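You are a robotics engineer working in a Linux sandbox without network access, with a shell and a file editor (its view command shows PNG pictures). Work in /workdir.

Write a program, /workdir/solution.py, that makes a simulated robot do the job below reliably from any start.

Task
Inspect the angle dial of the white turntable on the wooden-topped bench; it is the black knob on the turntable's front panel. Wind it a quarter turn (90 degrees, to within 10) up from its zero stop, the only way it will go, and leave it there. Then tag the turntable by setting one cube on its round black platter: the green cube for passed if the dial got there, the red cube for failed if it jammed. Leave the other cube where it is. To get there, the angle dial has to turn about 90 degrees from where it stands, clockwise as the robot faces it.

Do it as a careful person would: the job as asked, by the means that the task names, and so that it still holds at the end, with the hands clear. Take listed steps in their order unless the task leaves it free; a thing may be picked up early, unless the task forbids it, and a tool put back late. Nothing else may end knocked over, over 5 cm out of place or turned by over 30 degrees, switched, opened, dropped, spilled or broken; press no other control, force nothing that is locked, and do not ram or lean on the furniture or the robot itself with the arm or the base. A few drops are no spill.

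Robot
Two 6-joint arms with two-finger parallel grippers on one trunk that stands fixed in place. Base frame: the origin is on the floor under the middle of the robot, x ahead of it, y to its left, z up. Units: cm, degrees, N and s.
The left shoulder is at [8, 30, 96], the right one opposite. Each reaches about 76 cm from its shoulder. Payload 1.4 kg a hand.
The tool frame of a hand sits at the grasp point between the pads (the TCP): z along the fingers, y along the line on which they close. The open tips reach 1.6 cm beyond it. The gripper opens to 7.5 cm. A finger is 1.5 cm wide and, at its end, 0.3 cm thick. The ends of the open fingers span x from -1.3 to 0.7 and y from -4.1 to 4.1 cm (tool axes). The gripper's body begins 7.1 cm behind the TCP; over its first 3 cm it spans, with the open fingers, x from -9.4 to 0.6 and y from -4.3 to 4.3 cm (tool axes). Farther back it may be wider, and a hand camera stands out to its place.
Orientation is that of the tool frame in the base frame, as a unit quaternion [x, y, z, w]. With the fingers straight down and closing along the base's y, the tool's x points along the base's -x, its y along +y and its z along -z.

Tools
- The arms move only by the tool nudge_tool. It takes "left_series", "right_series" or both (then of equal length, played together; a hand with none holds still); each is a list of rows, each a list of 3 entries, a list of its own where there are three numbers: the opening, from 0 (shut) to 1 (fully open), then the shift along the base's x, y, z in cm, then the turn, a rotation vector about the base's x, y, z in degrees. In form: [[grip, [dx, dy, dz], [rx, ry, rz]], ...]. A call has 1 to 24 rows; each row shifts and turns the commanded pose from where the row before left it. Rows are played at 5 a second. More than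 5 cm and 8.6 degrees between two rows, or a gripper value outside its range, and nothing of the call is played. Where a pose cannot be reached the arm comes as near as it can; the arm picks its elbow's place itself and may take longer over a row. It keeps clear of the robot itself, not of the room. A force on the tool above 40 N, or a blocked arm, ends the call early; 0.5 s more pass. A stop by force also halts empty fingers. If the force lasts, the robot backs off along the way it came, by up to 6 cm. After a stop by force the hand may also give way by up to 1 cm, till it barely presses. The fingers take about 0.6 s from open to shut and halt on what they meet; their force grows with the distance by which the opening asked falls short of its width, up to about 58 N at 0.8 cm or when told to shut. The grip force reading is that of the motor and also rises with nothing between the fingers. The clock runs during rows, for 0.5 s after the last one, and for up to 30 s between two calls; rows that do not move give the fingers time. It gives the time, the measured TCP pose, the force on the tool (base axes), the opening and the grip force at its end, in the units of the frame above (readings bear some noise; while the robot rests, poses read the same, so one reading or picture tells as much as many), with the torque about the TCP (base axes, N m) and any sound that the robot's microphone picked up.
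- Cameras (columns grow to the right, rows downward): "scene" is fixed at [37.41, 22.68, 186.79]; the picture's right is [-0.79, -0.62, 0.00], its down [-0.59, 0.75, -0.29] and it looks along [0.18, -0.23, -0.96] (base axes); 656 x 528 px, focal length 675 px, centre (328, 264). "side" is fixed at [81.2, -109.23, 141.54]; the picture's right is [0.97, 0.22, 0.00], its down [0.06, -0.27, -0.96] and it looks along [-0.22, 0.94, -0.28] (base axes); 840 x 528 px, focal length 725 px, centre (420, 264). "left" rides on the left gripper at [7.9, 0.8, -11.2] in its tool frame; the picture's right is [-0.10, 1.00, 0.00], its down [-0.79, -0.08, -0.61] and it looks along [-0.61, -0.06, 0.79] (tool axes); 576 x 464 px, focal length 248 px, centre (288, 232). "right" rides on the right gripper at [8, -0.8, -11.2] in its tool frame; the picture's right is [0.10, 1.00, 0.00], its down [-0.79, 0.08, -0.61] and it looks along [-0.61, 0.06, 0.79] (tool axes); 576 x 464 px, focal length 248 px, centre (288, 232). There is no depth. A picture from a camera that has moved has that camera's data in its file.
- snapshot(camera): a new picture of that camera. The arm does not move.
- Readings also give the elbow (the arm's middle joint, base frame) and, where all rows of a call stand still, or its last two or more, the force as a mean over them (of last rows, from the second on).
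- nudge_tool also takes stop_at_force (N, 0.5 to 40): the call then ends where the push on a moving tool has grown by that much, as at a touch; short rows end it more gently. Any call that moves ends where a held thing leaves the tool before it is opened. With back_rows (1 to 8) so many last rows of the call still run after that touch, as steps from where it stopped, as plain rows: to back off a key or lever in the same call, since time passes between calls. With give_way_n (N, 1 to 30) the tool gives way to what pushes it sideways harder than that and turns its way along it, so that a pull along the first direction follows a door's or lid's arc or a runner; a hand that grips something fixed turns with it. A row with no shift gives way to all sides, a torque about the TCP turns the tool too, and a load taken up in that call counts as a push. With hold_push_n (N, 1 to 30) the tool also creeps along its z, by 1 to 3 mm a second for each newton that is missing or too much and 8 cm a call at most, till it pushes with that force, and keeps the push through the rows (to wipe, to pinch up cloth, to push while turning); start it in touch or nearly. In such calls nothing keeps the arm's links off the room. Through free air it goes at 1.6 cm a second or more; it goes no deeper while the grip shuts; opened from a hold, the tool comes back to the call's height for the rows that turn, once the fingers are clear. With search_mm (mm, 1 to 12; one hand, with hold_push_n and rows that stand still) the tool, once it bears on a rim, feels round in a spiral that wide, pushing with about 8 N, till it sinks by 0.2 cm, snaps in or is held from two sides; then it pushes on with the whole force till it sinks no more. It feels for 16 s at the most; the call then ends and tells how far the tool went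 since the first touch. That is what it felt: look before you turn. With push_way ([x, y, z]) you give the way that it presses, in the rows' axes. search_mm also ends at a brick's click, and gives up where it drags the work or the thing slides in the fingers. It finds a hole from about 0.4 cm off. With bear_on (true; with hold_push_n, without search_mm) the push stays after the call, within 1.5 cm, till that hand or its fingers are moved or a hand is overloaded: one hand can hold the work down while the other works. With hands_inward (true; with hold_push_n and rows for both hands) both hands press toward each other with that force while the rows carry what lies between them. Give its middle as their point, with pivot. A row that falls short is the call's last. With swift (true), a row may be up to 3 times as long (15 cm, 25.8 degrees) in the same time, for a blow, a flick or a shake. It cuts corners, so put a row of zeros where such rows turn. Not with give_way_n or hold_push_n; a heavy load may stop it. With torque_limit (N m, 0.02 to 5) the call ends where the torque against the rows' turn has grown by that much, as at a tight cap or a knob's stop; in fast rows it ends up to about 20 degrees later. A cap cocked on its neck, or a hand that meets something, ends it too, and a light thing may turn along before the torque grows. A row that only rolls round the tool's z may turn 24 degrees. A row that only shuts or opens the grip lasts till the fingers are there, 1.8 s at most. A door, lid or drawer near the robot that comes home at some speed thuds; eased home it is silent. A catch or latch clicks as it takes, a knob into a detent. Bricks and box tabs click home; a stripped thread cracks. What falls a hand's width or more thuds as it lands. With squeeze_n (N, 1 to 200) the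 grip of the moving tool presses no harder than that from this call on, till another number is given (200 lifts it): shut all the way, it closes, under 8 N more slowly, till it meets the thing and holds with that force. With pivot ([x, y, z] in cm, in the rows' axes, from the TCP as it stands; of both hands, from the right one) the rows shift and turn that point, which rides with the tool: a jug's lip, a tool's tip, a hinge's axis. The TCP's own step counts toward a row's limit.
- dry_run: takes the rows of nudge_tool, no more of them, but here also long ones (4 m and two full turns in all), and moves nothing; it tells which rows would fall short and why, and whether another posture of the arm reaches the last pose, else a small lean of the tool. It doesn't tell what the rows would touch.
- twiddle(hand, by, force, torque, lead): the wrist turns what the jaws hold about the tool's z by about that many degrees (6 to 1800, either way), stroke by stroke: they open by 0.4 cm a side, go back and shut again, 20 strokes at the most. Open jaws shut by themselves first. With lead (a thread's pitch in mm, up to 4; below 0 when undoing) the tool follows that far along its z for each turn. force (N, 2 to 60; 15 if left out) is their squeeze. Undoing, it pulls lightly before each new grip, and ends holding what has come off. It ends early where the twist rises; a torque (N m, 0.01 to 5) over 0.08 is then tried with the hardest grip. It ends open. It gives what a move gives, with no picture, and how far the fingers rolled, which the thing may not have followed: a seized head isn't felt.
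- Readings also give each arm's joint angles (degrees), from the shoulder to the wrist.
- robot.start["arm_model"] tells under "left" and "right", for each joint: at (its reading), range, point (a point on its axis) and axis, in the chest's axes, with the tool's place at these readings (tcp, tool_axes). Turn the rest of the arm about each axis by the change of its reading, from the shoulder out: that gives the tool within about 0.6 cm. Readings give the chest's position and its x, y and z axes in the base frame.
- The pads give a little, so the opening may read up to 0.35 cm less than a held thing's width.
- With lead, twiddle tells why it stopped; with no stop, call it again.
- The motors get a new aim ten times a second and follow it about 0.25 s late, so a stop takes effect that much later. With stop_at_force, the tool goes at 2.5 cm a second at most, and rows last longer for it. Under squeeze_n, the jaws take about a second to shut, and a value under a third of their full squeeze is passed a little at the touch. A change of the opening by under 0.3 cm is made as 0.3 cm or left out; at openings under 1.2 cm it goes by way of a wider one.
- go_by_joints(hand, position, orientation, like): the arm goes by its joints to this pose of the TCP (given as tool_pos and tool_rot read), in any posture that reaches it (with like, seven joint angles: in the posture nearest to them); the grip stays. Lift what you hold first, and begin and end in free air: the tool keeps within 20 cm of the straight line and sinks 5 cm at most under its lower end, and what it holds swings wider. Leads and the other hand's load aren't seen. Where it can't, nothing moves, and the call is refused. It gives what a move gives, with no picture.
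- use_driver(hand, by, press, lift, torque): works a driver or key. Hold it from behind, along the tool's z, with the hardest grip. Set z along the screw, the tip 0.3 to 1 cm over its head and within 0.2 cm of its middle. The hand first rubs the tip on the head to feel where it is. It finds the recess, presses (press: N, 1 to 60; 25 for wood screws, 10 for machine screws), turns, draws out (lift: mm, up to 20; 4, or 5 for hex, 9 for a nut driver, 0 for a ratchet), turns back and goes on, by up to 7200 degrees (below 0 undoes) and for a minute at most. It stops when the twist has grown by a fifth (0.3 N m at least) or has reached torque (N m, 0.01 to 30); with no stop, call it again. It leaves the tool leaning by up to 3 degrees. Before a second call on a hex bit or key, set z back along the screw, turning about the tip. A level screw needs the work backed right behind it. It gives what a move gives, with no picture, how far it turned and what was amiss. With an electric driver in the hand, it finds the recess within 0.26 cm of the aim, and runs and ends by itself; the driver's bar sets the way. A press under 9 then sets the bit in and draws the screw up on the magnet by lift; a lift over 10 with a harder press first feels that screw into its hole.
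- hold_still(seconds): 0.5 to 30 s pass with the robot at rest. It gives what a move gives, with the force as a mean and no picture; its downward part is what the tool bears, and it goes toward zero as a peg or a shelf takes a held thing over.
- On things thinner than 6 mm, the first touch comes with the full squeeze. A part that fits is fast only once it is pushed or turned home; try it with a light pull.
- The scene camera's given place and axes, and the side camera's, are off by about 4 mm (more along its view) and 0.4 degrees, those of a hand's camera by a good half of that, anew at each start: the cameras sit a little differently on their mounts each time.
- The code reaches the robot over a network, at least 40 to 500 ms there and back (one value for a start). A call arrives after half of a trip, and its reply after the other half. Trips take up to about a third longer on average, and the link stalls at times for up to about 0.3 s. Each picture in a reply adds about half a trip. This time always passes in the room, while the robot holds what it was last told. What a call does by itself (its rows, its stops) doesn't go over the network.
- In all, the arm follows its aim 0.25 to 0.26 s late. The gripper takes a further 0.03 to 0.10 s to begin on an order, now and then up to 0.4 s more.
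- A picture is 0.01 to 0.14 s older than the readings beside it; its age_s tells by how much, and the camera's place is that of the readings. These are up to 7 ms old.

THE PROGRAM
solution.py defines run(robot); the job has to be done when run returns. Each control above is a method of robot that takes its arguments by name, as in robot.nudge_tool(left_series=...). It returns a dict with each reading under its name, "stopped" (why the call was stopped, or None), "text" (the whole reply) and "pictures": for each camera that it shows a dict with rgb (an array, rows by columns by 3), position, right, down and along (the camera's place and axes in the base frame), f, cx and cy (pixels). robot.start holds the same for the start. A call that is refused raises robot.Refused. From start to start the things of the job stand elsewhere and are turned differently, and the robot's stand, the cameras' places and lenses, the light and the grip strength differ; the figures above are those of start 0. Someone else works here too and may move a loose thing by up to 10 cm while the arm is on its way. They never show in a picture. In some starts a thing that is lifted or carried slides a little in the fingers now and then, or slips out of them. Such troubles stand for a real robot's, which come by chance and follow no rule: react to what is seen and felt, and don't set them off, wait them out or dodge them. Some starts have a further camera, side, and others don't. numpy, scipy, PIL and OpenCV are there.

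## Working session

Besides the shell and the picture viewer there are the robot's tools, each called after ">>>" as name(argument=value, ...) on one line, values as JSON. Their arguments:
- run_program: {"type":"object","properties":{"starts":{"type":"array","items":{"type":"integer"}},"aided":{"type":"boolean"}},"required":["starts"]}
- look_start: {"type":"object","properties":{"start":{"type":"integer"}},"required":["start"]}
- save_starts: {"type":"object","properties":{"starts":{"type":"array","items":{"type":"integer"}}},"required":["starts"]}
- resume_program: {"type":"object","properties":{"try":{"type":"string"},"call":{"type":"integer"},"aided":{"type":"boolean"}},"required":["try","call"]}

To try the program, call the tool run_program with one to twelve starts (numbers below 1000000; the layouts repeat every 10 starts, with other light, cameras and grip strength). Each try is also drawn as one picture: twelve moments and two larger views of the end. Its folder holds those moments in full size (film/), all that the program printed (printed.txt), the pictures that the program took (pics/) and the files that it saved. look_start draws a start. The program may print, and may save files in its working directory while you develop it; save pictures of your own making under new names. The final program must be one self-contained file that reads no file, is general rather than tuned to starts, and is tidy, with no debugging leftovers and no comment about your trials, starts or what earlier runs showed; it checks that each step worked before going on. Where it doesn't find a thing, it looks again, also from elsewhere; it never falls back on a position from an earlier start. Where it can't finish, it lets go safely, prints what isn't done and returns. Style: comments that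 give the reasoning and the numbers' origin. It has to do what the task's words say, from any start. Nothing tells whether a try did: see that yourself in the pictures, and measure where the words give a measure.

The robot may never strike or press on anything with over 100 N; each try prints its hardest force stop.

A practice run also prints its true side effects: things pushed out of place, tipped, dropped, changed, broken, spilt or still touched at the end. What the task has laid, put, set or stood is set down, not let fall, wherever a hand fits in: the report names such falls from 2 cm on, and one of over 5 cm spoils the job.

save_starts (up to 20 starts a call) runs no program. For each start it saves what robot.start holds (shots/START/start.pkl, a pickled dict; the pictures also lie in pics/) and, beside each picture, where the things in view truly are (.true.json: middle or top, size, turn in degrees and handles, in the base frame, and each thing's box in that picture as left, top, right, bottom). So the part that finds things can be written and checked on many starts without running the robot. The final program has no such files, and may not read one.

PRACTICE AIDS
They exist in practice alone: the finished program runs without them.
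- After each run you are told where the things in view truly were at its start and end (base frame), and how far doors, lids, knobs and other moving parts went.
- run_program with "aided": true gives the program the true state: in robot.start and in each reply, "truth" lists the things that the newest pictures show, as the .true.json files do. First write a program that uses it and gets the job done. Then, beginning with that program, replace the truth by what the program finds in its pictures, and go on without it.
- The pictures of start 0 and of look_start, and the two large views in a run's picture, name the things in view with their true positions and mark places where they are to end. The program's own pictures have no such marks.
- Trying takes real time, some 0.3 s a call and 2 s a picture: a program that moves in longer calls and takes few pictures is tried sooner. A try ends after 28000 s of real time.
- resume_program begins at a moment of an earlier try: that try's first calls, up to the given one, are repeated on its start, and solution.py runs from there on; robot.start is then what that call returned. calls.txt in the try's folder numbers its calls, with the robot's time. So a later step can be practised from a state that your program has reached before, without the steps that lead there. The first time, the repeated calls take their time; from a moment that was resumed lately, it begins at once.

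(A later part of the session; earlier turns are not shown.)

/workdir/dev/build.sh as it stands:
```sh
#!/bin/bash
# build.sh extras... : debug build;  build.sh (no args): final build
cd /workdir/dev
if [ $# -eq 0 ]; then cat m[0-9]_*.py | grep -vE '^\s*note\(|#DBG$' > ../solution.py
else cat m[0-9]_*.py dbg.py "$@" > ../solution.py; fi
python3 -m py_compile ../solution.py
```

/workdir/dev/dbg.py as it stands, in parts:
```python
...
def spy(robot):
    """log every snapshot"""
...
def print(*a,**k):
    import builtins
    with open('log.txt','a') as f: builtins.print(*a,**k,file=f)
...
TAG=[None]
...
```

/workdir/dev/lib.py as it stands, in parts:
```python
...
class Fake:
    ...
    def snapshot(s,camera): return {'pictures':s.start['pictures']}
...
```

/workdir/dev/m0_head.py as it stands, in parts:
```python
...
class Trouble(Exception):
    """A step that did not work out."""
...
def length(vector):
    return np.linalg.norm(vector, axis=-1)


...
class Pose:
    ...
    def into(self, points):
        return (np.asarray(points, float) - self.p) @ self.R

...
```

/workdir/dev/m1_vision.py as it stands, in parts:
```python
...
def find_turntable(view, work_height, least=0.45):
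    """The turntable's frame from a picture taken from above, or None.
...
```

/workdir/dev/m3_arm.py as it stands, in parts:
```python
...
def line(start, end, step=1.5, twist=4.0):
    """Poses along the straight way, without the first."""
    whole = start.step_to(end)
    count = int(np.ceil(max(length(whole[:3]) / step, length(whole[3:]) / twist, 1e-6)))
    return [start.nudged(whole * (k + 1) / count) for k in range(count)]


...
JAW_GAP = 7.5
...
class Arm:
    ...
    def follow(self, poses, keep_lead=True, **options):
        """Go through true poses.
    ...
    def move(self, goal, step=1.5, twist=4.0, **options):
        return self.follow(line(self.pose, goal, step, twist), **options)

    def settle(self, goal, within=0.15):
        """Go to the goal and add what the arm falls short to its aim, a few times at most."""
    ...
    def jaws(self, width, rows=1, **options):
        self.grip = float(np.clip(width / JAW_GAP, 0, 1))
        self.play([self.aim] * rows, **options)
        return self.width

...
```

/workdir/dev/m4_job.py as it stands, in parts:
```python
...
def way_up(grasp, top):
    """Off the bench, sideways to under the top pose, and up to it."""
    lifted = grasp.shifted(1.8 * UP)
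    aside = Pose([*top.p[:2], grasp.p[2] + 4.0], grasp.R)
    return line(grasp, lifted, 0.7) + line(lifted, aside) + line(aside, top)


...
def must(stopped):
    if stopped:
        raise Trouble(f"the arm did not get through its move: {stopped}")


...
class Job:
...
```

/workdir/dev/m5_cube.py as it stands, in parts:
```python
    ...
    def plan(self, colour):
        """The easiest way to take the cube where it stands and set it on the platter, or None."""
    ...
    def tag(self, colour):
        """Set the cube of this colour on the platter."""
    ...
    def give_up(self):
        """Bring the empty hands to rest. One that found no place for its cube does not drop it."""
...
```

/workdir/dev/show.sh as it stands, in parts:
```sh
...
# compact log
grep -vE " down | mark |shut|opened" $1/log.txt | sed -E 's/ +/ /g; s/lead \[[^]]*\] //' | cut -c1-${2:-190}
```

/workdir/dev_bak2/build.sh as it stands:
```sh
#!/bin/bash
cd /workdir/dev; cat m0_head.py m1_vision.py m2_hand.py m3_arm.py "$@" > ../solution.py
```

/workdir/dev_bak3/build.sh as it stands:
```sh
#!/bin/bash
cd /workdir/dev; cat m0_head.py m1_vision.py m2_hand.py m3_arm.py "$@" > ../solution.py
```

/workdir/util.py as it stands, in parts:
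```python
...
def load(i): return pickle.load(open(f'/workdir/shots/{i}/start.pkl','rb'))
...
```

View /workdir/v/a.png

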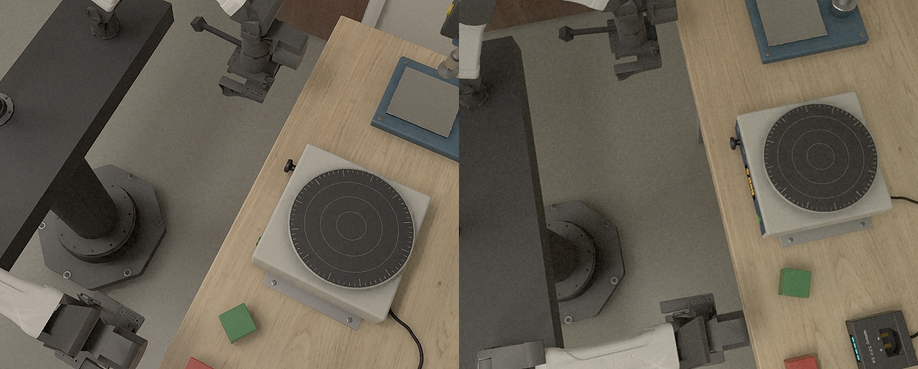

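>>> run_program(starts=[112,110,111,118], aided=true)

```text
start 112: the program ran to its end; ended at 208 s after 150 calls; force stops 0; side effects: cube red was pushed out of place; picture: runs/025_start112/film.png
truly, at the start (base frame, cm): angle dial middle [50.0, 8.8, 93.1], turned to -0.0 degrees (shut 0.0, open 120.0); cube middle [56.4, -17.9, 92.5], turned 159.0 degrees; turntable top top [64.8, 1.0, 98.3], turned -180.0 degrees; cube middle [52.0, -27.0, 92.5], turned -180.0 degrees; battery pack middle [52.8, -37.0, 94.0], turned -87.0 degrees; turntable start button middle [51.3, -7.7, 93.8], slid to -0.0 (shut 0.0, open 0.2); battery charger middle [67.8, -35.0, 92.1], turned -90.0 degrees; force probe middle [69.2, 35.0, 113.0], slid to -0.0 (shut 0.0, open 10.0); force gauge switch middle [62.8, 37.2, 119.6], turned to -18.0 degrees (shut -18.0, open 18.0); zero button middle [63.8, 32.9, 119.9], slid to -0.0 (shut 0.0, open 0.2); turntable platter middle [64.8, 1.0, 97.8], turned to 0.0 degrees (shut 0.0, open 360.0); left instrument bench drawer middle [64.4, -7.1, 77.7], slid to 0.0 (shut 0.0, open 41.5)
truly, at the end (base frame, cm): angle dial middle [50.0, 8.8, 93.1], turned to 119.3 degrees (shut 0.0, open 120.0); cube middle [56.4, -17.9, 92.5], turned 159.0 degrees; turntable top top [64.8, 1.0, 98.3], turned 180.0 degrees; battery pack middle [52.8, -37.0, 94.0], turned -87.0 degrees; turntable start button middle [51.3, -7.7, 93.8], slid to -0.0 (shut 0.0, open 0.2); force gauge switch middle [62.8, 37.2, 119.6], turned to -18.0 degrees (shut -18.0, open 18.0); battery charger middle [67.8, -35.0, 92.1], turned -90.0 degrees; zero button middle [63.8, 32.9, 119.9], slid to -0.0 (shut 0.0, open 0.2)
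truly, parts that move: angle dial turns from 0 (shut) to 120 (open) degrees: -0 at the start, -0 to 120 on the way, 119.3 at the end; turntable start button slides from 0 (shut) to 2 (open) mm: -0 at the start, -0 to -0 on the way, -0 at the end; force probe slides from 0 (shut) to 100 (open) mm: -0 at the start, -0 to -0 on the way, -0 at the end; force gauge switch turns from -18 (shut) to 18 (open) degrees: -18 at the start, -18 to -18 on the way, -18 at the end; zero button slides from 0 (shut) to 2 (open) mm: -0 at the start, -0 to -0 on the way, -0 at the end; turntable platter turns from 0 (shut) to 360 (open) degrees: 0 at the start, 0 to 0 on the way, -0 at the end; left instrument bench drawer slides from 0 (shut) to 415 (open) mm: 0 at the start, 0 to 0 on the way, 0 at the end; press lever turns from 0 (shut) to 90 (open) degrees: -0 at the start, -0 to -0 on the way, -0 at the end

start 110: the program ran to its end; ended at 217 s after 139 calls; force stops 0; side effects: cube red was pushed out of place; picture: runs/025_start110/film.png
truly, at the start (base frame, cm): angle dial middle [60.0, 13.8, 93.1], turned to -0.0 degrees (shut 0.0, open 120.0); cube middle [62.0, -11.1, 92.5], turned 20.0 degrees; turntable top top [74.8, 6.0, 98.3], turned -180.0 degrees; cube middle [58.8, -26.0, 92.5], turned -180.0 degrees; battery pack middle [59.6, -36.0, 94.0], turned -87.0 degrees; turntable start button middle [61.3, -2.7, 93.8], slid to -0.0 (shut 0.0, open 0.2); battery charger middle [77.8, -30.0, 92.1], turned -90.0 degrees; kitchen scale tare button middle [64.4, -62.8, 91.9], slid to -0.0 (shut 0.0, open 0.2); kitchen scale middle [72.8, -57.0, 90.9], turned -88.0 degrees; turntable platter middle [74.8, 6.0, 97.8], turned to 0.0 degrees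 (shut 0.0, open 360.0)
truly, at the end (base frame, cm): angle dial middle [60.0, 13.8, 93.1], turned to 119.7 degrees (shut 0.0, open 120.0); cube middle [62.0, -11.1, 92.5], turned 20.0 degrees; turntable top top [74.8, 6.0, 98.3], turned -180.0 degrees; battery pack middle [59.6, -36.0, 94.0], turned -87.0 degrees
truly, parts that move: angle dial turns from 0 (shut) to 120 (open) degrees: -0 at the start, -0 to 120 on the way, 119.7 at the end; turntable start button slides from 0 (shut) to 2 (open) mm: -0 at the start, -0 to -0 on the way, -0 at the end; kitchen scale tare button slides from 0 (shut) to 2 (open) mm: -0 at the start, -0 to -0 on the way, -0 at the end; turntable platter turns from 0 (shut) to 360 (open) degrees: 0 at the start, 0 to 0 on the way, 0 at the end; left instrument bench drawer slides from 0 (shut) to 415 (open) mm: 0 at the start, 0 to 0 on the way, 0 at the end; zero button slides from 0 (shut) to 2 (open) mm: -0 at the start, -0 to -0 on the way, -0 at the end; force probe slides from 0 (shut) to 100 (open) mm: -0 at the start, -0 to -0 on the way, -0 at the end; force gauge switch turns from -18 (shut) to 18 (open) degrees: -18 at the start, -18 to -18 on the way, -18 at the end

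start 111: the program ran to its end; ended at 195 s after 141 calls; force stops 0; side effects: cube red was pushed out of place; picture: runs/025_start111/film.png
truly, at the start (base frame, cm): angle dial middle [48.6, -36.2, 93.1], turned to -0.0 degrees (shut 0.0, open 120.0); cube middle [32.1, -62.2, 92.5], turned 111.0 degrees; turntable top top [53.6, -52.2, 98.3], turned 135.0 degrees; cube middle [19.7, -68.0, 92.5], turned 135.0 degrees; turntable start button middle [37.9, -48.8, 93.8], slid to -0.0 (shut 0.0, open 0.2); battery pack middle [13.2, -75.6, 94.0], turned -132.0 degrees; battery charger middle [30.3, -79.8, 92.1], turned -135.0 degrees; turntable platter middle [53.6, -52.2, 97.8], turned to 0.0 degrees (shut 0.0, open 360.0); left instrument bench drawer middle [47.6, -57.6, 77.7], slid to 0.0 (shut 0.0, open 41.5); kitchen scale middle [7.6, -95.3, 90.9], turned -133.0 degrees; battery charger cord middle [40.8, -89.9, 90.9]
truly, at the end (base frame, cm): angle dial middle [48.6, -36.2, 93.1], turned to 120.0 degrees (shut 0.0, open 120.0); cube middle [32.1, -62.2, 92.5], turned 111.0 degrees; turntable top top [53.6, -52.2, 98.3], turned 135.0 degrees; turntable start button middle [37.9, -48.8, 93.8], slid to -0.0 (shut 0.0, open 0.2); turntable platter middle [53.6, -52.2, 97.8], turned to -0.0 degrees (shut 0.0, open 360.0); cube middle [53.4, -53.0, 100.8], turned 143.0 degrees; left instrument bench drawer middle [47.6, -57.6, 77.7], slid to 0.0 (shut 0.0, open 41.5)
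truly, parts that move: angle dial turns from 0 (shut) to 120 (open) degrees: -0 at the start, -0 to 120 on the way, 120 at the end; turntable start button slides from 0 (shut) to 2 (open) mm: -0 at the start, -0 to -0 on the way, -0 at the end; turntable platter turns from 0 (shut) to 360 (open) degrees: 0 at the start, 0 to 0 on the way, -0 at the end; left instrument bench drawer slides from 0 (shut) to 415 (open) mm: 0 at the start, 0 to 0 on the way, 0 at the end; zero button slides from 0 (shut) to 2 (open) mm: -0 at the start, -0 to -0 on the way, -0 at the end; force probe slides from 0 (shut) to 100 (open) mm: -0 at the start, -0 to -0 on the way, -0 at the end; force gauge switch turns from -18 (shut) to 18 (open) degrees: -18 at the start, -18 to -18 on the way, -18 at the end; kitchen scale tare button slides from 0 (shut) to 2 (open) mm: -0 at the start, -0 to -0 on the way, -0 at the end

start 118: the program ran to its end; ended at 158 s after 119 calls; force stops 0; side effects: cube red was pushed out of place; picture: runs/025_start118/film.png
truly, at the start (base frame, cm): angle dial middle [60.0, 13.8, 93.1], turned to -0.0 degrees (shut 0.0, open 120.0); cube middle [62.2, -16.0, 92.5], turned 160.0 degrees; turntable top top [74.8, 6.0, 98.3], turned -180.0 degrees; cube middle [59.7, -26.0, 92.5], turned -180.0 degrees; battery pack middle [60.5, -36.0, 94.0], turned -87.0 degrees; turntable start button middle [61.3, -2.7, 93.8], slid to -0.0 (shut 0.0, open 0.2); battery charger middle [77.8, -30.0, 92.1], turned -90.0 degrees; kitchen scale middle [72.8, -57.0, 90.9], turned -88.0 degrees; turntable platter middle [74.8, 6.0, 97.8], turned to 0.0 degrees (shut 0.0, open 360.0)
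truly, at the end (base frame, cm): angle dial middle [60.0, 13.8, 93.1], turned to 120.0 degrees (shut 0.0, open 120.0); cube middle [62.2, -16.0, 92.5], turned 160.0 degrees; turntable top top [74.8, 6.0, 98.3], turned 180.0 degrees; battery pack middle [60.5, -36.0, 94.0], turned -87.0 degrees
truly, parts that move: angle dial turns from 0 (shut) to 120 (open) degrees: -0 at the start, -0 to 120 on the way, 120 at the end; turntable start button slides from 0 (shut) to 2 (open) mm: -0 at the start, -0 to -0 on the way, -0 at the end; turntable platter turns from 0 (shut) to 360 (open) degrees: 0 at the start, 0 to 0 on the way, -0 at the end; left instrument bench drawer slides from 0 (shut) to 415 (open) mm: 0 at the start, 0 to 0 on the way, 0 at the end; zero button slides from 0 (shut) to 2 (open) mm: -0 at the start, -0 to -0 on the way, -0 at the end; force probe slides from 0 (shut) to 100 (open) mm: -0 at the start, -0 to -0 on the way, -0 at the end; force gauge switch turns from -18 (shut) to 18 (open) degrees: -18 at the start, -18 to -18 on the way, -18 at the end; press lever turns from 0 (shut) to 90 (open) degrees: -0 at the start, -0 to -0 on the way, -0 at the end
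```

```bash
cd /workdir && for s in 110 112; do echo == $s; grep -E "turned|angle|stopped|sound|dial|Start|plan|cube|shut" runs/025_start$s/log.txt | sed -E 's/ +/ /g; s/err \[[^]]*\] //; s/p \[[^]]*\] //' | cut -c1-200; tail -3 runs/025_start$s/log.txt | cut -c1-200; done; for s in 111 118; do grep -E "angle|stopped|dial|Start|plan|cube" runs/025_start$s/log.txt | sed -E 's/ +/ /g; s/err \[[^]]*\] //; s/p \[[^]]*\] //; s/lead \[[^]]*\] //' | cut -c1-150; tail -3 runs/025_start$s/log.txt | cut -c1-200; done
```

```text
== 110
 24.5 l shut lead [-0.07 0.31 -0.53 0.3 0.76 0.42] F [-0.5 0.2 1.1] w 2.78 11.2 [0.0]
 34.5 l turned lead [ 0.07 0.3 -0.49 1.39 0.41 0.85] F [-1.4 0.3 1.6] w 2.78 11.3 [49.0]
 40.0 l angle 48.7 lead [-0.11 0.23 0.15 -0.6 -0.09 0.14] F [ 4. -2.5 -1.3] w 4.18 0.0 [49.0]
 51.3 l shut lead [ 0.03 0.16 -0.21 0.16 0.04 0.47] F [-3.8 0.4 0.7] w 2.78 11.8 [48.8]
 [sound] [('heard', 'click')]
 57.5 l turned lead [ 0.05 0.31 -0.25 1.49 -0.07 0.88] F [-2.7 1.7 -0.4] w 2.78 12.0 [81.4]
 62.6 l angle 81.4 lead [-0.12 0.2 0.24 -0.25 -0.11 0.17] F [ 2.1 -1.9 -2.6] w 4.18 0.1 [81.5]
 73.8 l shut lead [ 0.14 0.12 -0.59 0.19 0.43 -0.03] F [-1.8 0. 1.5] w 2.78 12.1 [81.7]
 81.4 l turned lead [ 0.05 0.13 -0.74 0.61 0.24 0.39] F [-5.2 2.1 1.4] w 2.78 11.7 [115.5]
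 [sound] [('heard', 'click')]
 86.9 l angle 119.6 lead [-0.33 0.21 0.05 -0.18 0.28 0.34] F [ 3.8 -3.3 -0.3] w 4.18 0.0 [120.0]
 99.7 l shut lead [ 0.13 -0.05 -0.45 0.21 0.28 0.1 ] F [-4.1 0.6 1.1] w 2.78 7.5 [120.0]
 [stopped] stopped in row 8 (left hand): the torque grew by the amount asked; the [59.64, 13.75, 92.59] [24.65, -29.96, 100.24]
 103.5 l turned lead [0. 0. 0. 0. 0. 0.] F [-0.8 0.1 1. ] w 2.76 11.0 [119.9]
 108.0 l angle 119.3 lead [-0.32 -0.1 0.39 0.26 -0.21 0.28] F [ 4.6 -1.3 -1.1] w 4.16 0.0 [119.9]
 124.0 l shut lead [-0.16 0.23 -0.55 0.32 0.65 0.47] F [ 1.9 -1.3 1. ] w 2.78 16.3 [119.8]
 [stopped] stopped in row 10 (left hand): the torque grew by the amount asked; th [59.46, 13.78, 92.6] [24.65, -29.96, 100.24]
 128.7 l turned lead [0. 0. 0. 0. 0. 0.] F [ 0. 0.3 -0.1] w 2.76 18.7 [119.7]
 133.3 l angle 119.4 lead [-0.11 -0.12 0.54 -0.28 -0.39 0.22] F [ 1.4 0.2 -2.8] w 4.16 0.0 [119.7]
The dial jammed at 119 degrees.
plan right cost 16.4 cube [-15.89 -32.05 2.5 ] yaw 0 pitch 12>12>12 w 7.5 shift [ 4. -0.] place [-4.77 -2.27 11.5 ] slack [33, 23, 29]
 [stopped] stopped in row 7 (right hand): the held thing left the tool; the comma [25.28, 30.81, 98.78] [61.97, -26.03, 97.22]
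Starting over with the cube, as the arm did not get through its move: stopped in row 7 (right hand): the held thing left the tool; the commanded pose is now the measured one.
plan right cost 19.3 cube [-14.9 -31.99 2.5 ] yaw 1 pitch 24>24>12 w 7.5 shift [ 4. -0.] place [-5.22 -2.5 11.5 ] slack [52, 26, 33]
The red cube stands on the platter.
    true [([62.0, -11.1, 92.5], 20.0, 0)]
    survey ['green', 'red'] {'green': (array([-12.72, -17.14,   2.5 ]), 20), 'red': (array([-4.07, -1.94, 10.8 ]), 15)} 6
The red cube stands on the platter.
== 112
 20.7 l shut lead [ 0.16 -0.05 0.14 -0.02 -0.47 0.04] F [-2. 0.2 -0.4] w 2.79 10.1 [0.1]
 29.7 l turned lead [ 0.22 -0.02 -0.3 0.85 0.34 0.17] F [-4.1 3. 0.5] w 2.79 9.9 [48.6]
 34.7 l angle 48.3 lead [-0.1 0.14 0.23 -0.77 -0.11 0.17] F [ 1.3 -1.4 -1.8] w 4.19 0.0 [48.6]
 51.1 l shut lead [0.02 0.21 0.03 0.37 0.17 0.57] F [0.9 0.1 0.7] w 2.78 10.9 [47.2]
 [sound] [('heard', 'click')]
 58.0 l turned lead [ 0.31 0. 0.05 0.68 -0.12 0.82] F [-5.4 4. 1.8] w 2.78 10.7 [80.5]
 62.4 l angle 80.5 lead [-0.13 0.12 0.16 -0.61 0.4 0.31] F [ 2.3 -2. -1.1] w 4.18 0.0 [80.5]
 77.1 l shut lead [-0.18 0.17 -0.34 0.42 0.92 0.47] F [ 1.6 -1.2 0.9] w 2.79 11.3 [79.3]
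 84.6 l turned lead [-0.01 0.01 -0.49 1.07 0.46 0.32] F [-3.7 2.5 0.6] w 2.79 11.1 [113.2]
 [sound] [('heard', 'click')]
 89.2 l angle 119.6 lead [-0.05 0.18 0.08 -0.49 0.12 0.38] F [ 2.6 -4.1 -2.2] w 4.19 0.0 [120.0]
 101.5 l shut lead [ 0.35 -0.31 0.01 -0.18 -0.04 0.12] F [-4. 1.3 1.5] w 2.79 10.1 [120.0]
 [stopped] stopped in row 3 (left hand): the torque grew by the amount asked; the [49.71, 9.05, 91.99] [24.54, -29.85, 100.42]
 102.6 l turned lead [0. 0. 0. 0. 0. 0.] F [-0.1 -1.4 0.5] w 2.79 10.0 [119.2]
 107.1 l angle 119.1 lead [ 0.05 -0. 0.47 0.61 -0.37 0.29] F [ 0. 1.5 -2.4] w 4.19 0.0 [119.2]
 120.5 l shut lead [ 0.31 0.07 0.26 0.5 -0.29 0.33] F [-1.5 0.7 0.6] w 2.78 16.5 [119.0]
 [stopped] stopped in row 4 (left hand): the torque grew by the amount asked; the [49.75, 9.01, 91.91] [24.53, -29.85, 100.42]
 121.9 l turned lead [0. 0. 0. 0. 0. 0.] F [0.5 0.4 0.1] w 2.79 17.0 [119.4]
 126.3 l angle 119.0 lead [ 0.22 0.01 0.61 0.3 -0.49 -0.09] F [ 1.7 1.1 -3.4] w 4.19 0.1 [119.3]
The dial jammed at 119 degrees.
plan right cost 2.0 cube [-12.75 -28.01 2.5 ] yaw -0 pitch 28>28>28 w 7.5 shift [ 2. -0.] place [-2.09 -0.94 11.5 ] slack [42, 36, 44]
 [stopped] stopped in row 7 (right hand): the held thing left the tool; the comma [25.57, 30.08, 99.32] [53.5, -27.03, 98.72]
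Starting over with the cube, as the arm did not get through its move: stopped in row 7 (right hand): the held thing left the tool; the commanded pose is now the measured one.
plan right cost 4.3 cube [-12.22 -28.02 2.5 ] yaw 1 pitch 40>40>32 w 7.5 shift [ 2. -0.] place [-2.46 -1.34 11.5 ] slack [58, 30, 39]
The red cube stands on the platter.
    true [([56.4, -17.9, 92.5], 159.0, 0)]
    survey ['green', 'red'] {'green': (array([ -8.4, -18.9,   2.5]), -21), 'red': (array([-1.65, -0.88, 10.8 ]), 29)} 6
The red cube stands on the platter.
 35.6 r angle 60.1 F [-5.4 -3.3 -0.5] w 4.18 0.1 [61.0]
 58.6 r angle 105.1 F [-3.3 -2.5 -1.2] w 4.18 0.1 [106.0]
 82.2 r angle 119.1 F [ 0.4 -1.7 -1.1] w 4.18 0.0 [120.0]
 103.4 r angle 119.5 F [-3.7 -3.7 -2.3] w 4.15 0.1 [120.0]
 120.1 r angle 119.1 F [-4.2 -3.8 -0.2] w 4.15 0.1 [120.0]
The dial jammed at 119 degrees.
plan right cost 0.4 cube [-13.1 -35.07 2.5 ] yaw -0 pitch 40>40>40 w 7.5 shift [2. 0.] place [-0.75 -0.27 11.5 ] slack [47, 48, 48]
 [stopped] stopped in row 7 (right hand): the held thing left the tool; the comma [24.56, 30.02, 100.37] [19.16, -69.85, 100.17]
Starting over with the cube, as the arm did not get through its move: stopped in row 7 (right hand): the held thing left the tool; the commanded pose 
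plan right cost 1.8 cube [-12.15 -35.54 2.5 ] yaw 3 pitch 24>24>28 w 7.5 shift [2. 0.] place [-1.26 -0.28 11.5 ] slack [36, 37, 69]
The red cube stands on the platter.
    true [([32.1, -62.2, 92.5], 111.0, 0), ([53.4, -53.0, 100.8], 143.0, 0)]
    survey ['green', 'red'] {'green': (array([ -8.3 , -22.28,   2.5 ]), 21), 'red': (array([ 0.47, -0.76, 10.8 ]), 53)} 6
The red cube stands on the platter.
 35.5 l angle 49.7 F [ 5.2 -5.2 -1.7] w 4.19 0.0 [49.4]
 56.0 l angle 82.7 F [ 0.2 -1.1 -1.9] w 4.19 0.0 [82.3]
 75.0 l angle 119.9 F [ 4. -3.2 -1.6] w 4.19 0.0 [120.0]
 93.8 l angle 120.1 F [ 3.8 -2.2 -2.6] w 4.16 0.2 [120.0]
 111.3 l angle 120.3 F [ 3.9 -2.4 -1.2] w 4.16 0.1 [120.0]
The dial jammed at 120 degrees.
plan right cost 19.3 cube [-15.31 -31.76 2.5 ] yaw -1 pitch 12>12>12 w 7.5 shift [4. 0.] place [-5.67 -2.71 11.5 ] slack [36, 26, 31]
 125.6 r cube not seen F [-4.3 -0.5 2.1] w 7.5 0.0 ([59.7, -26.0, 92.5], -180.0, 0)
 127.5 r cube not seen F [-5.8 1. 1.7] w 7.5 0.0 ([59.7, -26.0, 92.5], -180.0, 0)
 129.4 r cube not seen F [-6.3 -0.2 3.4] w 7.5 0.0 ([59.7, -26.0, 92.5], -180.0, 0)
The red cube stands on the platter.
    true [([62.2, -16.0, 92.5], 160.0, 0)]
    survey ['green', 'red'] {'green': (array([-12.72, -21.88,   2.5 ]), -20), 'red': (array([-5.18, -2.1 , 10.8 ]), 16)} 6
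The red cube stands on the platter.
```

```bash
cd /workdir && grep -n -B8 -A3 "held thing" runs/025_start112/log.txt | sed -E 's/ +/ /g' | cut -c1-230; awk '$2>140 && $2<160' runs/025_start112/calls.txt; cat dev/e7.py
```

```text
56- true [([56.4, -17.9, 92.5], 159.0, 0), ([52.0, -27.0, 92.5], -180.0, 0)]
57- survey ['green', 'red'] {'green': (array([ -8.4 , -18.91, 2.5 ]), -21), 'red': (array([-12.75, -28.01, 2.5 ]), 0)} 6
58- 142.1 r aligned p [ 43.28 -26.34 101.11] err [-0.79 0.3 0.01 0.5 -0.9 0.62] lead [-0.13 0.15 -0.39 -0.1 0.1 0.43] F [-0.6 -0.9 2.4] w 7.5 0.1 ([52.0, -27.0, 92.5], -180.0, 0)
59- 145.0 r aligned p [ 47.01 -25.84 96.49] err [-0.71 0.64 0.11 0.38 -0.7 -0.61] lead [ 0.22 -0.17 0.21 -0.12 -0.84 -0.06] F [-3.8 0.5 -0.2] w 7.5 0.1 ([52.0, -27.0, 92.5], -180.0, 0)
60- 146.7 r aligned p [ 48.9 -26.52 95.21] err [-0.78 0.62 0.17 0.58 -0.64 -0.43] lead [ 0.21 -0.18 0.19 0.13 -0.55 0.22] F [-3.9 1.6 0.9] w 7.5 0.1 ([52.0, -27.0, 92.5], -180.0, 0)
61- 148.6 r aligned p [ 50.56 -26.52 93.32] err [-0.8 0.6 0.23 0.65 -0.74 -0.62] lead [ 0.25 -0.19 0.21 -0.17 -0.42 0.23] F [-5.7 0.5 -0.1] w 7.5 0.1 ([52.0, -27.0, 92.5], -180.0, 0)
62- settled [ 0.07 0.01 -0.04 -0.38 0.23 0.21] lead [ 0.25 -0.19 0.21 -0.17 -0.42 0.23] [-5.7 0.5 -0.1]
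63- 151.1 r gripped p [ 50.64 -26.43 93.37] err [-0.8 0.6 0.23 0.65 -0.74 -0.62] lead [ 0.17 -0.28 0.16 -0.13 -0.42 -0.28] F [-1.6 0. 1.1] w 4.96 31.8 ([52.0, -27.0, 92.5], -180.0, 0)
64: [stopped] stopped in row 7 (right hand): the held thing left the tool; the comma [25.57, 30.08, 99.32] [53.5, -27.03, 98.72]
65:Starting over with the cube, as the arm did not get through its move: stopped in row 7 (right hand): the held thing left the tool; the commanded pose is now the measured one.
66- true [([56.4, -17.9, 92.5], 159.0, 0), ([52.5, -27.0, 92.5], -179.0, 0)]
67- survey ['green', 'red'] {'green': (array([ -8.4 , -18.91, 2.5 ]), -20), 'red': (array([-12.22, -28.02, 2.5 ]), 1)} 6
68-plan right cost 4.3 cube [-12.22 -28.02 2.5 ] yaw 1 pitch 40>40>32 w 7.5 shift [ 2. -0.] place [-2.46 -1.34 11.5 ] slack [58, 30, 39]
103 142.1 s nudge_tool
104 142.3 s snapshot
105 142.9 s snapshot
106 145.0 s nudge_tool
107 145.2 s snapshot
108 146.7 s nudge_tool
109 146.9 s snapshot
110 148.6 s nudge_tool
111 148.8 s snapshot
112 151.1 s nudge_tool
113 154.4 s nudge_tool
114 155.7 s nudge_tool
115 158.3 s nudge_tool

def run(robot):
    r=spy(robot)
    def tr():
        s=r.snapshot(camera='right')
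        return [(t['centre'],t['yaw'],t['tilt']) for t in s['truth'] if t['name']=='cube']
    print(tr())
    for rows in ([[0,[0,-0.35,1.0],[0,0,0]]]*6,[[0,[0,-0.2,1.0],[0,0,0]]]*8):
        a=r.nudge_tool(right_series=rows)
        print(a['t'],a['right_tool_pos'],a['right_gripper_width'],a['right_finger_force'],a['right_ft_force'],tr())
        if a['stopped']: break
```

```bash
cd /workdir && cat > dev/e7.py <<'EOF'

def run(robot):
    r=spy(robot)
    def tr():
        s=r.snapshot(camera='right')
        return [(t['centre'],t['yaw'],t['tilt']) for t in s['truth'] if t['name']=='cube' and t['centre'][1]<-23]
    print(tr())
    a=r.hold_still(seconds=3); print(a['right_gripper_width'],a['right_finger_force'],tr())
    for k in range(14):
        a=r.nudge_tool(right_series=[[0,[0,0,0.7],[0,0,0]]])
        print(a['t'],a['right_tool_pos'],a['right_gripper_width'],a['right_finger_force'],a['right_ft_force'],tr())
        if a['stopped']: print(a['text'][:600]); break
EOF
dev/build.sh e7.py
```

```text
(no output)
```

>>> resume_program(try="025_start112", call=112, aided=true)

```text
start 112: the program ran to its end; ended at 173 s after 31 calls; force stops 0; side effects: cube red was pushed out of place; cube red is still touched; picture: runs/026_start112/film.png
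truly, at the start (base frame, cm): angle dial middle [50.0, 8.8, 93.1], turned to -0.0 degrees (shut 0.0, open 120.0); cube middle [56.4, -17.9, 92.5], turned 159.0 degrees; turntable top top [64.8, 1.0, 98.3], turned -180.0 degrees; cube middle [52.0, -27.0, 92.5], turned -180.0 degrees; battery pack middle [52.8, -37.0, 94.0], turned -87.0 degrees; turntable start button middle [51.3, -7.7, 93.8], slid to -0.0 (shut 0.0, open 0.2); battery charger middle [67.8, -35.0, 92.1], turned -90.0 degrees; force probe middle [69.2, 35.0, 113.0], slid to -0.0 (shut 0.0, open 10.0); force gauge switch middle [62.8, 37.2, 119.6], turned to -18.0 degrees (shut -18.0, open 18.0); zero button middle [63.8, 32.9, 119.9], slid to -0.0 (shut 0.0, open 0.2); turntable platter middle [64.8, 1.0, 97.8], turned to 0.0 degrees (shut 0.0, open 360.0); left instrument bench drawer middle [64.4, -7.1, 77.7], slid to 0.0 (shut 0.0, open 41.5)
truly, at the end (base frame, cm): angle dial middle [50.0, 8.8, 93.1], turned to 119.3 degrees (shut 0.0, open 120.0); cube middle [56.4, -17.9, 92.5], turned 159.0 degrees; turntable top top [64.8, 1.0, 98.3], turned -180.0 degrees; cube middle [51.8, -27.1, 99.9], turned -179.0 degrees; battery pack middle [52.8, -37.0, 94.0], turned -87.0 degrees; battery charger middle [67.8, -35.0, 92.1], turned -90.0 degrees; turntable start button middle [51.3, -7.7, 93.8], slid to -0.0 (shut 0.0, open 0.2); turntable platter middle [64.8, 1.0, 97.8], turned to 0.0 degrees (shut 0.0, open 360.0); left instrument bench drawer middle [64.4, -7.1, 77.7], slid to 0.0 (shut 0.0, open 41.5); battery charger cord middle [82.4, -34.7, 90.9]; turntable cord middle [84.3, -14.5, 90.9]; kitchen scale middle [62.8, -62.0, 90.9], turned -88.0 degrees; battery charger plug middle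 [90.6, -35.5, 97.6], turned -90.0 degrees; force gauge switch middle [62.8, 37.2, 119.6], turned to -18.0 degrees (shut -18.0, open 18.0); zero button middle [63.8, 32.9, 119.9], slid to -0.0 (shut 0.0, open 0.2)
truly, parts that move: angle dial turns from 0 (shut) to 120 (open) degrees: -0 at the start, -0 to 120 on the way, 119.3 at the end; turntable start button slides from 0 (shut) to 2 (open) mm: -0 at the start, -0 to -0 on the way, -0 at the end; force probe slides from 0 (shut) to 100 (open) mm: -0 at the start, -0 to -0 on the way, -0 at the end; force gauge switch turns from -18 (shut) to 18 (open) degrees: -18 at the start, -18 to -18 on the way, -18 at the end; zero button slides from 0 (shut) to 2 (open) mm: -0 at the start, -0 to -0 on the way, -0 at the end; turntable platter turns from 0 (shut) to 360 (open) degrees: 0 at the start, 0 to 0 on the way, 0 at the end; left instrument bench drawer slides from 0 (shut) to 415 (open) mm: 0 at the start, 0 to 0 on the way, 0 at the end
```

```bash
cd /workdir && d=$(ls -d runs/* | tail -1); echo $d; cut -c1-250 $d/log.txt
```

```text
runs/026_start112
[([52.0, -27.0, 92.5], -180.0, 0)]
4.96 31.7 [([52.0, -27.0, 92.5], -180.0, 0)]
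156.3 [51.45, -27.09, 93.21] 4.96 31.9 [-1.1, 0.1, -3.1] [([52.0, -27.0, 92.5], -180.0, 1)]
157.5 [51.15, -27.11, 93.3] 4.96 31.5 [0.1, 0.2, -5.1] [([51.7, -27.0, 92.6], -180.0, 2)]
159.2 [51.29, -27.1, 94.31] 4.96 28.2 [0.4, 0.2, -2.5] [([51.6, -27.0, 92.5], -179.0, 0)]
160.4 [51.11, -27.16, 94.75] 4.96 28.2 [1.8, -0.4, -4.2] [([51.4, -27.1, 92.9], -179.0, 1)]
161.6 [51.23, -27.14, 95.42] 4.96 27.9 [0.4, -0.1, -3.2] [([51.6, -27.0, 93.6], -179.0, 1)]
162.8 [51.26, -27.15, 96.12] 4.96 28.3 [0.8, 0.6, -3.3] [([51.6, -27.1, 94.3], -179.0, 1)]
163.9 [51.3, -27.14, 96.78] 4.96 27.8 [0.4, 0.0, -3.2] [([51.6, -27.1, 95.0], -179.0, 1)]
165.1 [51.3, -27.16, 97.47] 4.96 27.8 [1.4, 0.0, -4.2] [([51.6, -27.1, 95.7], -179.0, 1)]
166.4 [51.3, -27.15, 98.1] 4.96 27.7 [0.0, 1.0, -5.2] [([51.6, -27.1, 96.3], -179.0, 1)]
167.6 [51.24, -27.17, 98.94] 4.96 27.8 [-1.3, 0.9, -3.3] [([51.6, -27.1, 97.1], -179.0, 1)]
168.7 [51.38, -27.18, 99.62] 4.96 28.1 [-0.2, -0.2, -3.3] [([51.7, -27.1, 97.8], -179.0, 1)]
169.9 [51.36, -27.19, 100.23] 4.96 28.1 [-0.5, 1.6, -5.0] [([51.7, -27.1, 98.4], -179.0, 1)]
171.1 [51.39, -27.23, 100.99] 4.96 27.9 [-0.2, 1.2, -4.0] [([51.7, -27.1, 99.2], -179.0, 1)]
172.2 [51.45, -27.25, 101.64] 4.96 28.2 [-1.3, 1.4, -4.2] [([51.8, -27.1, 99.9], -179.0, 1)]
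```

```bash
cd /workdir && cat > dev/e12.py <<'EOF'
def run(robot):
    job=Job(spy(robot))
    job.find_turntable(); TAG[0]=1
    radii=[15.0,12.5,11.3,10.3]
    radius=radii[int(abs(robot.start['pictures']['scene']['f'])*10)%4]
    real=job.carry
    def carry(plan):
        job.carry=real
        arm=plan.arm
        must(arm.follow(way_up(plan.grasp, plan.top), keep_lead=False))
        for pose in line(plan.top,plan.hover,0.3):
            if length(job.table.into((pose@arm.held).p)[:2])<radius: break
        must(arm.move(pose)); arm.settle(pose)
        print('DROP at',radius,job.table.into((arm.pose@arm.held).p))
        arm.jaws(JAW_GAP,3)
        raise Trouble('test drop')
    job.carry=carry
    try: job.tag('green'); print('DONE')
    except Trouble as t: print('FAILED',t); job.give_up()
EOF
dev/build.sh e12.py; python3 -c "
from util import *
for i in range(1000,1030): print(i,[15.0,12.5,11.3,10.3][int(abs(load(i)['pictures']['scene']['f'])*10)%4],end='; ')"
```

```text
1000 12.5; 1001 11.3; 1002 15.0; 1003 12.5; 1004 11.3; 1005 12.5; 1006 12.5; 1007 11.3; 1008 10.3; 1009 12.5; 1010 12.5; 1011 15.0; 1012 10.3; 1013 10.3; 1014 11.3; 1015 11.3; 1016 10.3; 1017 12.5; 1018 12.5; 1019 10.3; 1020 12.5; 1021 12.5; 1022 12.5; 1023 11.3; 1024 15.0; 1025 11.3; 1026 10.3; 1027 12.5; 1028 15.0; 1029 12.5; 
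```

>>> run_program(starts=[1000,1001,1002,1004,1005,1013], aided=true)

```text
start 1000: the program ran to its end; ended at 122 s after 61 calls; force stops 0; side effects: cube green tipped; picture: runs/027_start1000/film.png
truly, at the start (base frame, cm): angle dial middle [60.0, 13.8, 93.1], turned to -0.0 degrees (shut 0.0, open 120.0); cube middle [62.0, -11.1, 92.5], turned 20.0 degrees; turntable top top [74.8, 6.0, 98.3], turned -180.0 degrees; cube middle [58.8, -26.0, 92.5], turned -180.0 degrees; battery pack middle [59.6, -36.0, 94.0], turned -87.0 degrees; turntable start button middle [61.3, -2.7, 93.8], slid to -0.0 (shut 0.0, open 0.2); battery charger middle [77.8, -30.0, 92.1], turned -90.0 degrees; kitchen scale middle [72.8, -57.0, 90.9], turned -88.0 degrees; turntable platter middle [74.8, 6.0, 97.8], turned to 0.0 degrees (shut 0.0, open 360.0)
truly, at the end (base frame, cm): angle dial middle [60.0, 13.8, 93.1], turned to -0.0 degrees (shut 0.0, open 120.0); cube middle [70.7, 3.4, 100.8], turned 28.0 degrees; turntable top top [74.8, 6.0, 98.3], turned -180.0 degrees; cube middle [58.8, -26.0, 92.5], turned -180.0 degrees; battery pack middle [59.6, -36.0, 94.0], turned -87.0 degrees
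truly, parts that move: angle dial turns from 0 (shut) to 120 (open) degrees: -0 at the start, -0 to -0 on the way, -0 at the end; turntable start button slides from 0 (shut) to 2 (open) mm: -0 at the start, -0 to -0 on the way, -0 at the end; turntable platter turns from 0 (shut) to 360 (open) degrees: 0 at the start, 0 to 0 on the way, 0 at the end; left instrument bench drawer slides from 0 (shut) to 415 (open) mm: 0 at the start, 0 to 0 on the way, 0 at the end; zero button slides from 0 (shut) to 2 (open) mm: -0 at the start, -0 to -0 on the way, -0 at the end; press lever turns from 0 (shut) to 90 (open) degrees: -0 at the start, -0 to -0 on the way, -0 at the end; force probe slides from 0 (shut) to 100 (open) mm: -0 at the start, -0 to -0 on the way, -0 at the end; force gauge switch turns from -18 (shut) to 18 (open) degrees: -18 at the start, -18 to -18 on the way, -18 at the end

start 1001: the program ran to its end; ended at 81 s after 60 calls; force stops 0; side effects: cube green tipped; picture: runs/027_start1001/film.png
truly, at the start (base frame, cm): angle dial middle [48.6, -36.2, 93.1], turned to -0.0 degrees (shut 0.0, open 120.0); cube middle [32.1, -62.2, 92.5], turned 111.0 degrees; turntable top top [53.6, -52.2, 98.3], turned 135.0 degrees; cube middle [19.7, -68.0, 92.5], turned 135.0 degrees; turntable start button middle [37.9, -48.8, 93.8], slid to -0.0 (shut 0.0, open 0.2); battery pack middle [13.2, -75.6, 94.0], turned -132.0 degrees; battery charger middle [30.3, -79.8, 92.1], turned -135.0 degrees; turntable platter middle [53.6, -52.2, 97.8], turned to 0.0 degrees (shut 0.0, open 360.0); left instrument bench drawer middle [47.6, -57.6, 77.7], slid to 0.0 (shut 0.0, open 41.5); kitchen scale middle [7.6, -95.3, 90.9], turned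 -133.0 degrees; battery charger cord middle [40.8, -89.9, 90.9]
truly, at the end (base frame, cm): angle dial middle [48.6, -36.2, 93.1], turned to -0.0 degrees (shut 0.0, open 120.0); cube middle [54.5, -53.2, 100.8], turned 73.0 degrees; turntable top top [53.6, -52.2, 98.3], turned 135.0 degrees; turntable start button middle [37.9, -48.8, 93.8], slid to -0.0 (shut 0.0, open 0.2); turntable platter middle [53.6, -52.2, 97.8], turned to -0.0 degrees (shut 0.0, open 360.0); cube middle [19.7, -68.0, 92.5], turned 135.0 degrees; left instrument bench drawer middle [47.6, -57.6, 77.7], slid to 0.0 (shut 0.0, open 41.5)
truly, parts that move: angle dial turns from 0 (shut) to 120 (open) degrees: -0 at the start, -0 to -0 on the way, -0 at the end; turntable start button slides from 0 (shut) to 2 (open) mm: -0 at the start, -0 to -0 on the way, -0 at the end; turntable platter turns from 0 (shut) to 360 (open) degrees: 0 at the start, 0 to 0 on the way, -0 at the end; left instrument bench drawer slides from 0 (shut) to 415 (open) mm: 0 at the start, 0 to 0 on the way, 0 at the end; zero button slides from 0 (shut) to 2 (open) mm: -0 at the start, -0 to -0 on the way, -0 at the end; press lever turns from 0 (shut) to 90 (open) degrees: -0 at the start, -0 to -0 on the way, -0 at the end; kitchen scale tare button slides from 0 (shut) to 2 (open) mm: -0 at the start, -0 to -0 on the way, -0 at the end; force probe slides from 0 (shut) to 100 (open) mm: -0 at the start, -0 to -0 on the way, -0 at the end

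start 1002: the program ran to its end; ended at 118 s after 66 calls; force stops 0; side effects: cube green tipped; picture: runs/027_start1002/film.png
truly, at the start (base frame, cm): angle dial middle [50.0, 8.8, 93.1], turned to -0.0 degrees (shut 0.0, open 120.0); cube middle [56.4, -17.9, 92.5], turned 159.0 degrees; turntable top top [64.8, 1.0, 98.3], turned -180.0 degrees; cube middle [52.0, -27.0, 92.5], turned -180.0 degrees; battery pack middle [52.8, -37.0, 94.0], turned -87.0 degrees; turntable start button middle [51.3, -7.7, 93.8], slid to -0.0 (shut 0.0, open 0.2); battery charger middle [67.8, -35.0, 92.1], turned -90.0 degrees; force probe middle [69.2, 35.0, 113.0], slid to -0.0 (shut 0.0, open 10.0); force gauge switch middle [62.8, 37.2, 119.6], turned to -18.0 degrees (shut -18.0, open 18.0); turntable platter middle [64.8, 1.0, 97.8], turned to 0.0 degrees (shut 0.0, open 360.0); zero button middle [63.8, 32.9, 119.9], slid to -0.0 (shut 0.0, open 0.2); left instrument bench drawer middle [64.4, -7.1, 77.7], slid to 0.0 (shut 0.0, open 41.5)
truly, at the end (base frame, cm): angle dial middle [50.0, 8.8, 93.1], turned to -0.0 degrees (shut 0.0, open 120.0); cube middle [63.1, 0.4, 100.8], turned 21.0 degrees; turntable top top [64.8, 1.0, 98.3], turned 180.0 degrees; cube middle [52.2, -26.1, 92.5], turned -171.0 degrees; battery pack middle [52.8, -37.0, 94.0], turned -87.0 degrees; turntable start button middle [51.3, -7.7, 93.8], slid to -0.0 (shut 0.0, open 0.2); force gauge switch middle [62.8, 37.2, 119.6], turned to -18.0 degrees (shut -18.0, open 18.0); zero button middle [63.8, 32.9, 119.9], slid to -0.0 (shut 0.0, open 0.2); battery charger middle [67.8, -35.3, 92.1], turned -88.0 degrees
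truly, parts that move: angle dial turns from 0 (shut) to 120 (open) degrees: -0 at the start, -0 to -0 on the way, -0 at the end; turntable start button slides from 0 (shut) to 2 (open) mm: -0 at the start, -0 to -0 on the way, -0 at the end; force probe slides from 0 (shut) to 100 (open) mm: -0 at the start, -0 to -0 on the way, -0 at the end; force gauge switch turns from -18 (shut) to 18 (open) degrees: -18 at the start, -18 to -18 on the way, -18 at the end; turntable platter turns from 0 (shut) to 360 (open) degrees: 0 at the start, 0 to 0 on the way, -0 at the end; zero button slides from 0 (shut) to 2 (open) mm: -0 at the start, -0 to -0 on the way, -0 at the end; left instrument bench drawer slides from 0 (shut) to 415 (open) mm: 0 at the start, 0 to 0 on the way, 0 at the end; kitchen scale tare button slides from 0 (shut) to 2 (open) mm: -0 at the start, -0 to -0 on the way, -0 at the end

start 1004: the program ran to its end; ended at 83 s after 60 calls; force stops 0; side effects: cube green tipped; picture: runs/027_start1004/film.png
truly, at the start (base frame, cm): angle dial middle [50.0, 8.8, 93.1], turned to -0.0 degrees (shut 0.0, open 120.0); cube middle [56.4, -20.2, 92.5], turned 128.0 degrees; turntable top top [64.8, 1.0, 98.3], turned -180.0 degrees; cube middle [52.0, -27.7, 92.5], turned -180.0 degrees; battery pack middle [52.8, -37.7, 94.0], turned -87.0 degrees; turntable start button middle [51.3, -7.7, 93.8], slid to -0.0 (shut 0.0, open 0.2); battery charger middle [67.8, -35.0, 92.1], turned -90.0 degrees; force probe middle [69.2, 35.0, 113.0], slid to -0.0 (shut 0.0, open 10.0); force gauge switch middle [62.8, 37.2, 119.6], turned to -18.0 degrees (shut -18.0, open 18.0); turntable platter middle [64.8, 1.0, 97.8], turned to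 0.0 degrees (shut 0.0, open 360.0); zero button middle [63.8, 32.9, 119.9], slid to -0.0 (shut 0.0, open 0.2); left instrument bench drawer middle [64.4, -7.1, 77.7], slid to 0.0 (shut 0.0, open 41.5)
truly, at the end (base frame, cm): 
truly, parts that move: angle dial turns from 0 (shut) to 120 (open) degrees: -0 at the start, -0 to -0 on the way, -0 at the end; turntable start button slides from 0 (shut) to 2 (open) mm: -0 at the start, -0 to -0 on the way, -0 at the end; force probe slides from 0 (shut) to 100 (open) mm: -0 at the start, -0 to -0 on the way, -0 at the end; force gauge switch turns from -18 (shut) to 18 (open) degrees: -18 at the start, -18 to -18 on the way, -18 at the end; turntable platter turns from 0 (shut) to 360 (open) degrees: 0 at the start, 0 to 0 on the way, -0 at the end; zero button slides from 0 (shut) to 2 (open) mm: -0 at the start, -0 to -0 on the way, -0 at the end; left instrument bench drawer slides from 0 (shut) to 415 (open) mm: 0 at the start, 0 to 0 on the way, 0 at the end; press lever turns from 0 (shut) to 90 (open) degrees: -0 at the start, -0 to -0 on the way, -0 at the end

start 1005: the program ran to its end; ended at 155 s after 73 calls; force stops 0; side effects: cube green tipped; picture: runs/027_start1005/film.png
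truly, at the start (base frame, cm): angle dial middle [48.6, -29.1, 93.1], turned to -0.0 degrees (shut 0.0, open 120.0); cube middle [34.2, -54.0, 92.5], turned -82.0 degrees; turntable top top [53.6, -45.1, 98.3], turned 135.0 degrees; turntable start button middle [37.9, -41.7, 93.8], slid to -0.0 (shut 0.0, open 0.2); left instrument bench drawer middle [47.6, -50.6, 77.7], slid to 0.0 (shut 0.0, open 41.5); cube middle [19.4, -56.2, 92.5], turned 135.0 degrees; turntable platter middle [53.6, -45.1, 97.8], turned to 0.0 degrees (shut 0.0, open 360.0); battery pack middle [12.9, -63.9, 94.0], turned -132.0 degrees; battery charger middle [30.3, -72.7, 92.1], turned -135.0 degrees
truly, at the end (base frame, cm): angle dial middle [48.6, -29.1, 93.1], turned to -0.0 degrees (shut 0.0, open 120.0); cube middle [53.9, -45.6, 100.8], turned 71.0 degrees; turntable top top [53.6, -45.1, 98.3], turned 135.0 degrees; turntable start button middle [37.9, -41.7, 93.8], slid to -0.0 (shut 0.0, open 0.2); cube middle [19.4, -56.2, 92.5], turned 135.0 degrees; turntable platter middle [53.6, -45.1, 97.8], turned to -0.0 degrees (shut 0.0, open 360.0); battery pack middle [12.9, -63.9, 94.0], turned -132.0 degrees; left instrument bench drawer middle [47.6, -50.6, 77.7], slid to 0.0 (shut 0.0, open 41.5); battery charger middle [30.3, -72.7, 92.1], turned -135.0 degrees
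truly, parts that move: angle dial turns from 0 (shut) to 120 (open) degrees: -0 at the start, -0 to -0 on the way, -0 at the end; turntable start button slides from 0 (shut) to 2 (open) mm: -0 at the start, -0 to -0 on the way, -0 at the end; left instrument bench drawer slides from 0 (shut) to 415 (open) mm: 0 at the start, 0 to 0 on the way, 0 at the end; turntable platter turns from 0 (shut) to 360 (open) degrees: 0 at the start, 0 to 0 on the way, -0 at the end; press lever turns from 0 (shut) to 90 (open) degrees: -0 at the start, -0 to -0 on the way, -0 at the end; kitchen scale tare button slides from 0 (shut) to 2 (open) mm: -0 at the start, -0 to -0 on the way, -0 at the end; zero button slides from 0 (shut) to 2 (open) mm: -0 at the start, -0 to -0 on the way, -0 at the end; force probe slides from 0 (shut) to 100 (open) mm: -0 at the start, -0 to -0 on the way, -0 at the end

start 1013: the program ran to its end; ended at 82 s after 53 calls; force stops 0; side effects: none; picture: runs/027_start1013/film.png
truly, at the start (base frame, cm): angle dial middle [60.0, 13.8, 93.1], turned to -0.0 degrees (shut 0.0, open 120.0); cube middle [62.3, -16.3, 92.5], turned 100.0 degrees; turntable top top [74.8, 6.0, 98.3], turned -180.0 degrees; cube middle [58.8, -26.0, 92.5], turned -180.0 degrees; battery pack middle [59.6, -36.0, 94.0], turned -87.0 degrees; turntable start button middle [61.3, -2.7, 93.8], slid to -0.0 (shut 0.0, open 0.2); battery charger middle [77.8, -30.0, 92.1], turned -90.0 degrees; kitchen scale tare button middle [64.4, -62.8, 91.9], slid to -0.0 (shut 0.0, open 0.2); kitchen scale middle [72.8, -57.0, 90.9], turned -88.0 degrees; turntable platter middle [74.8, 6.0, 97.8], turned to 0.0 degrees (shut 0.0, open 360.0)
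truly, at the end (base frame, cm): angle dial middle [60.0, 13.8, 93.1], turned to -0.0 degrees (shut 0.0, open 120.0); cube middle [70.2, 3.2, 100.8], turned 107.0 degrees; turntable top top [74.8, 6.0, 98.3], turned -180.0 degrees; cube middle [58.8, -26.0, 92.5], turned -180.0 degrees; battery pack middle [59.6, -36.0, 94.0], turned -87.0 degrees
truly, parts that move: angle dial turns from 0 (shut) to 120 (open) degrees: -0 at the start, -0 to -0 on the way, -0 at the end; turntable start button slides from 0 (shut) to 2 (open) mm: -0 at the start, -0 to -0 on the way, -0 at the end; kitchen scale tare button slides from 0 (shut) to 2 (open) mm: -0 at the start, -0 to -0 on the way, -0 at the end; turntable platter turns from 0 (shut) to 360 (open) degrees: 0 at the start, 0 to 0 on the way, 0 at the end; left instrument bench drawer slides from 0 (shut) to 415 (open) mm: 0 at the start, 0 to 0 on the way, 0 at the end; press lever turns from 0 (shut) to 90 (open) degrees: -0 at the start, -0 to -0 on the way, -0 at the end; force probe slides from 0 (shut) to 100 (open) mm: -0 at the start, -0 to -0 on the way, -0 at the end; zero button slides from 0 (shut) to 2 (open) mm: -0 at the start, -0 to -0 on the way, -0 at the end
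```

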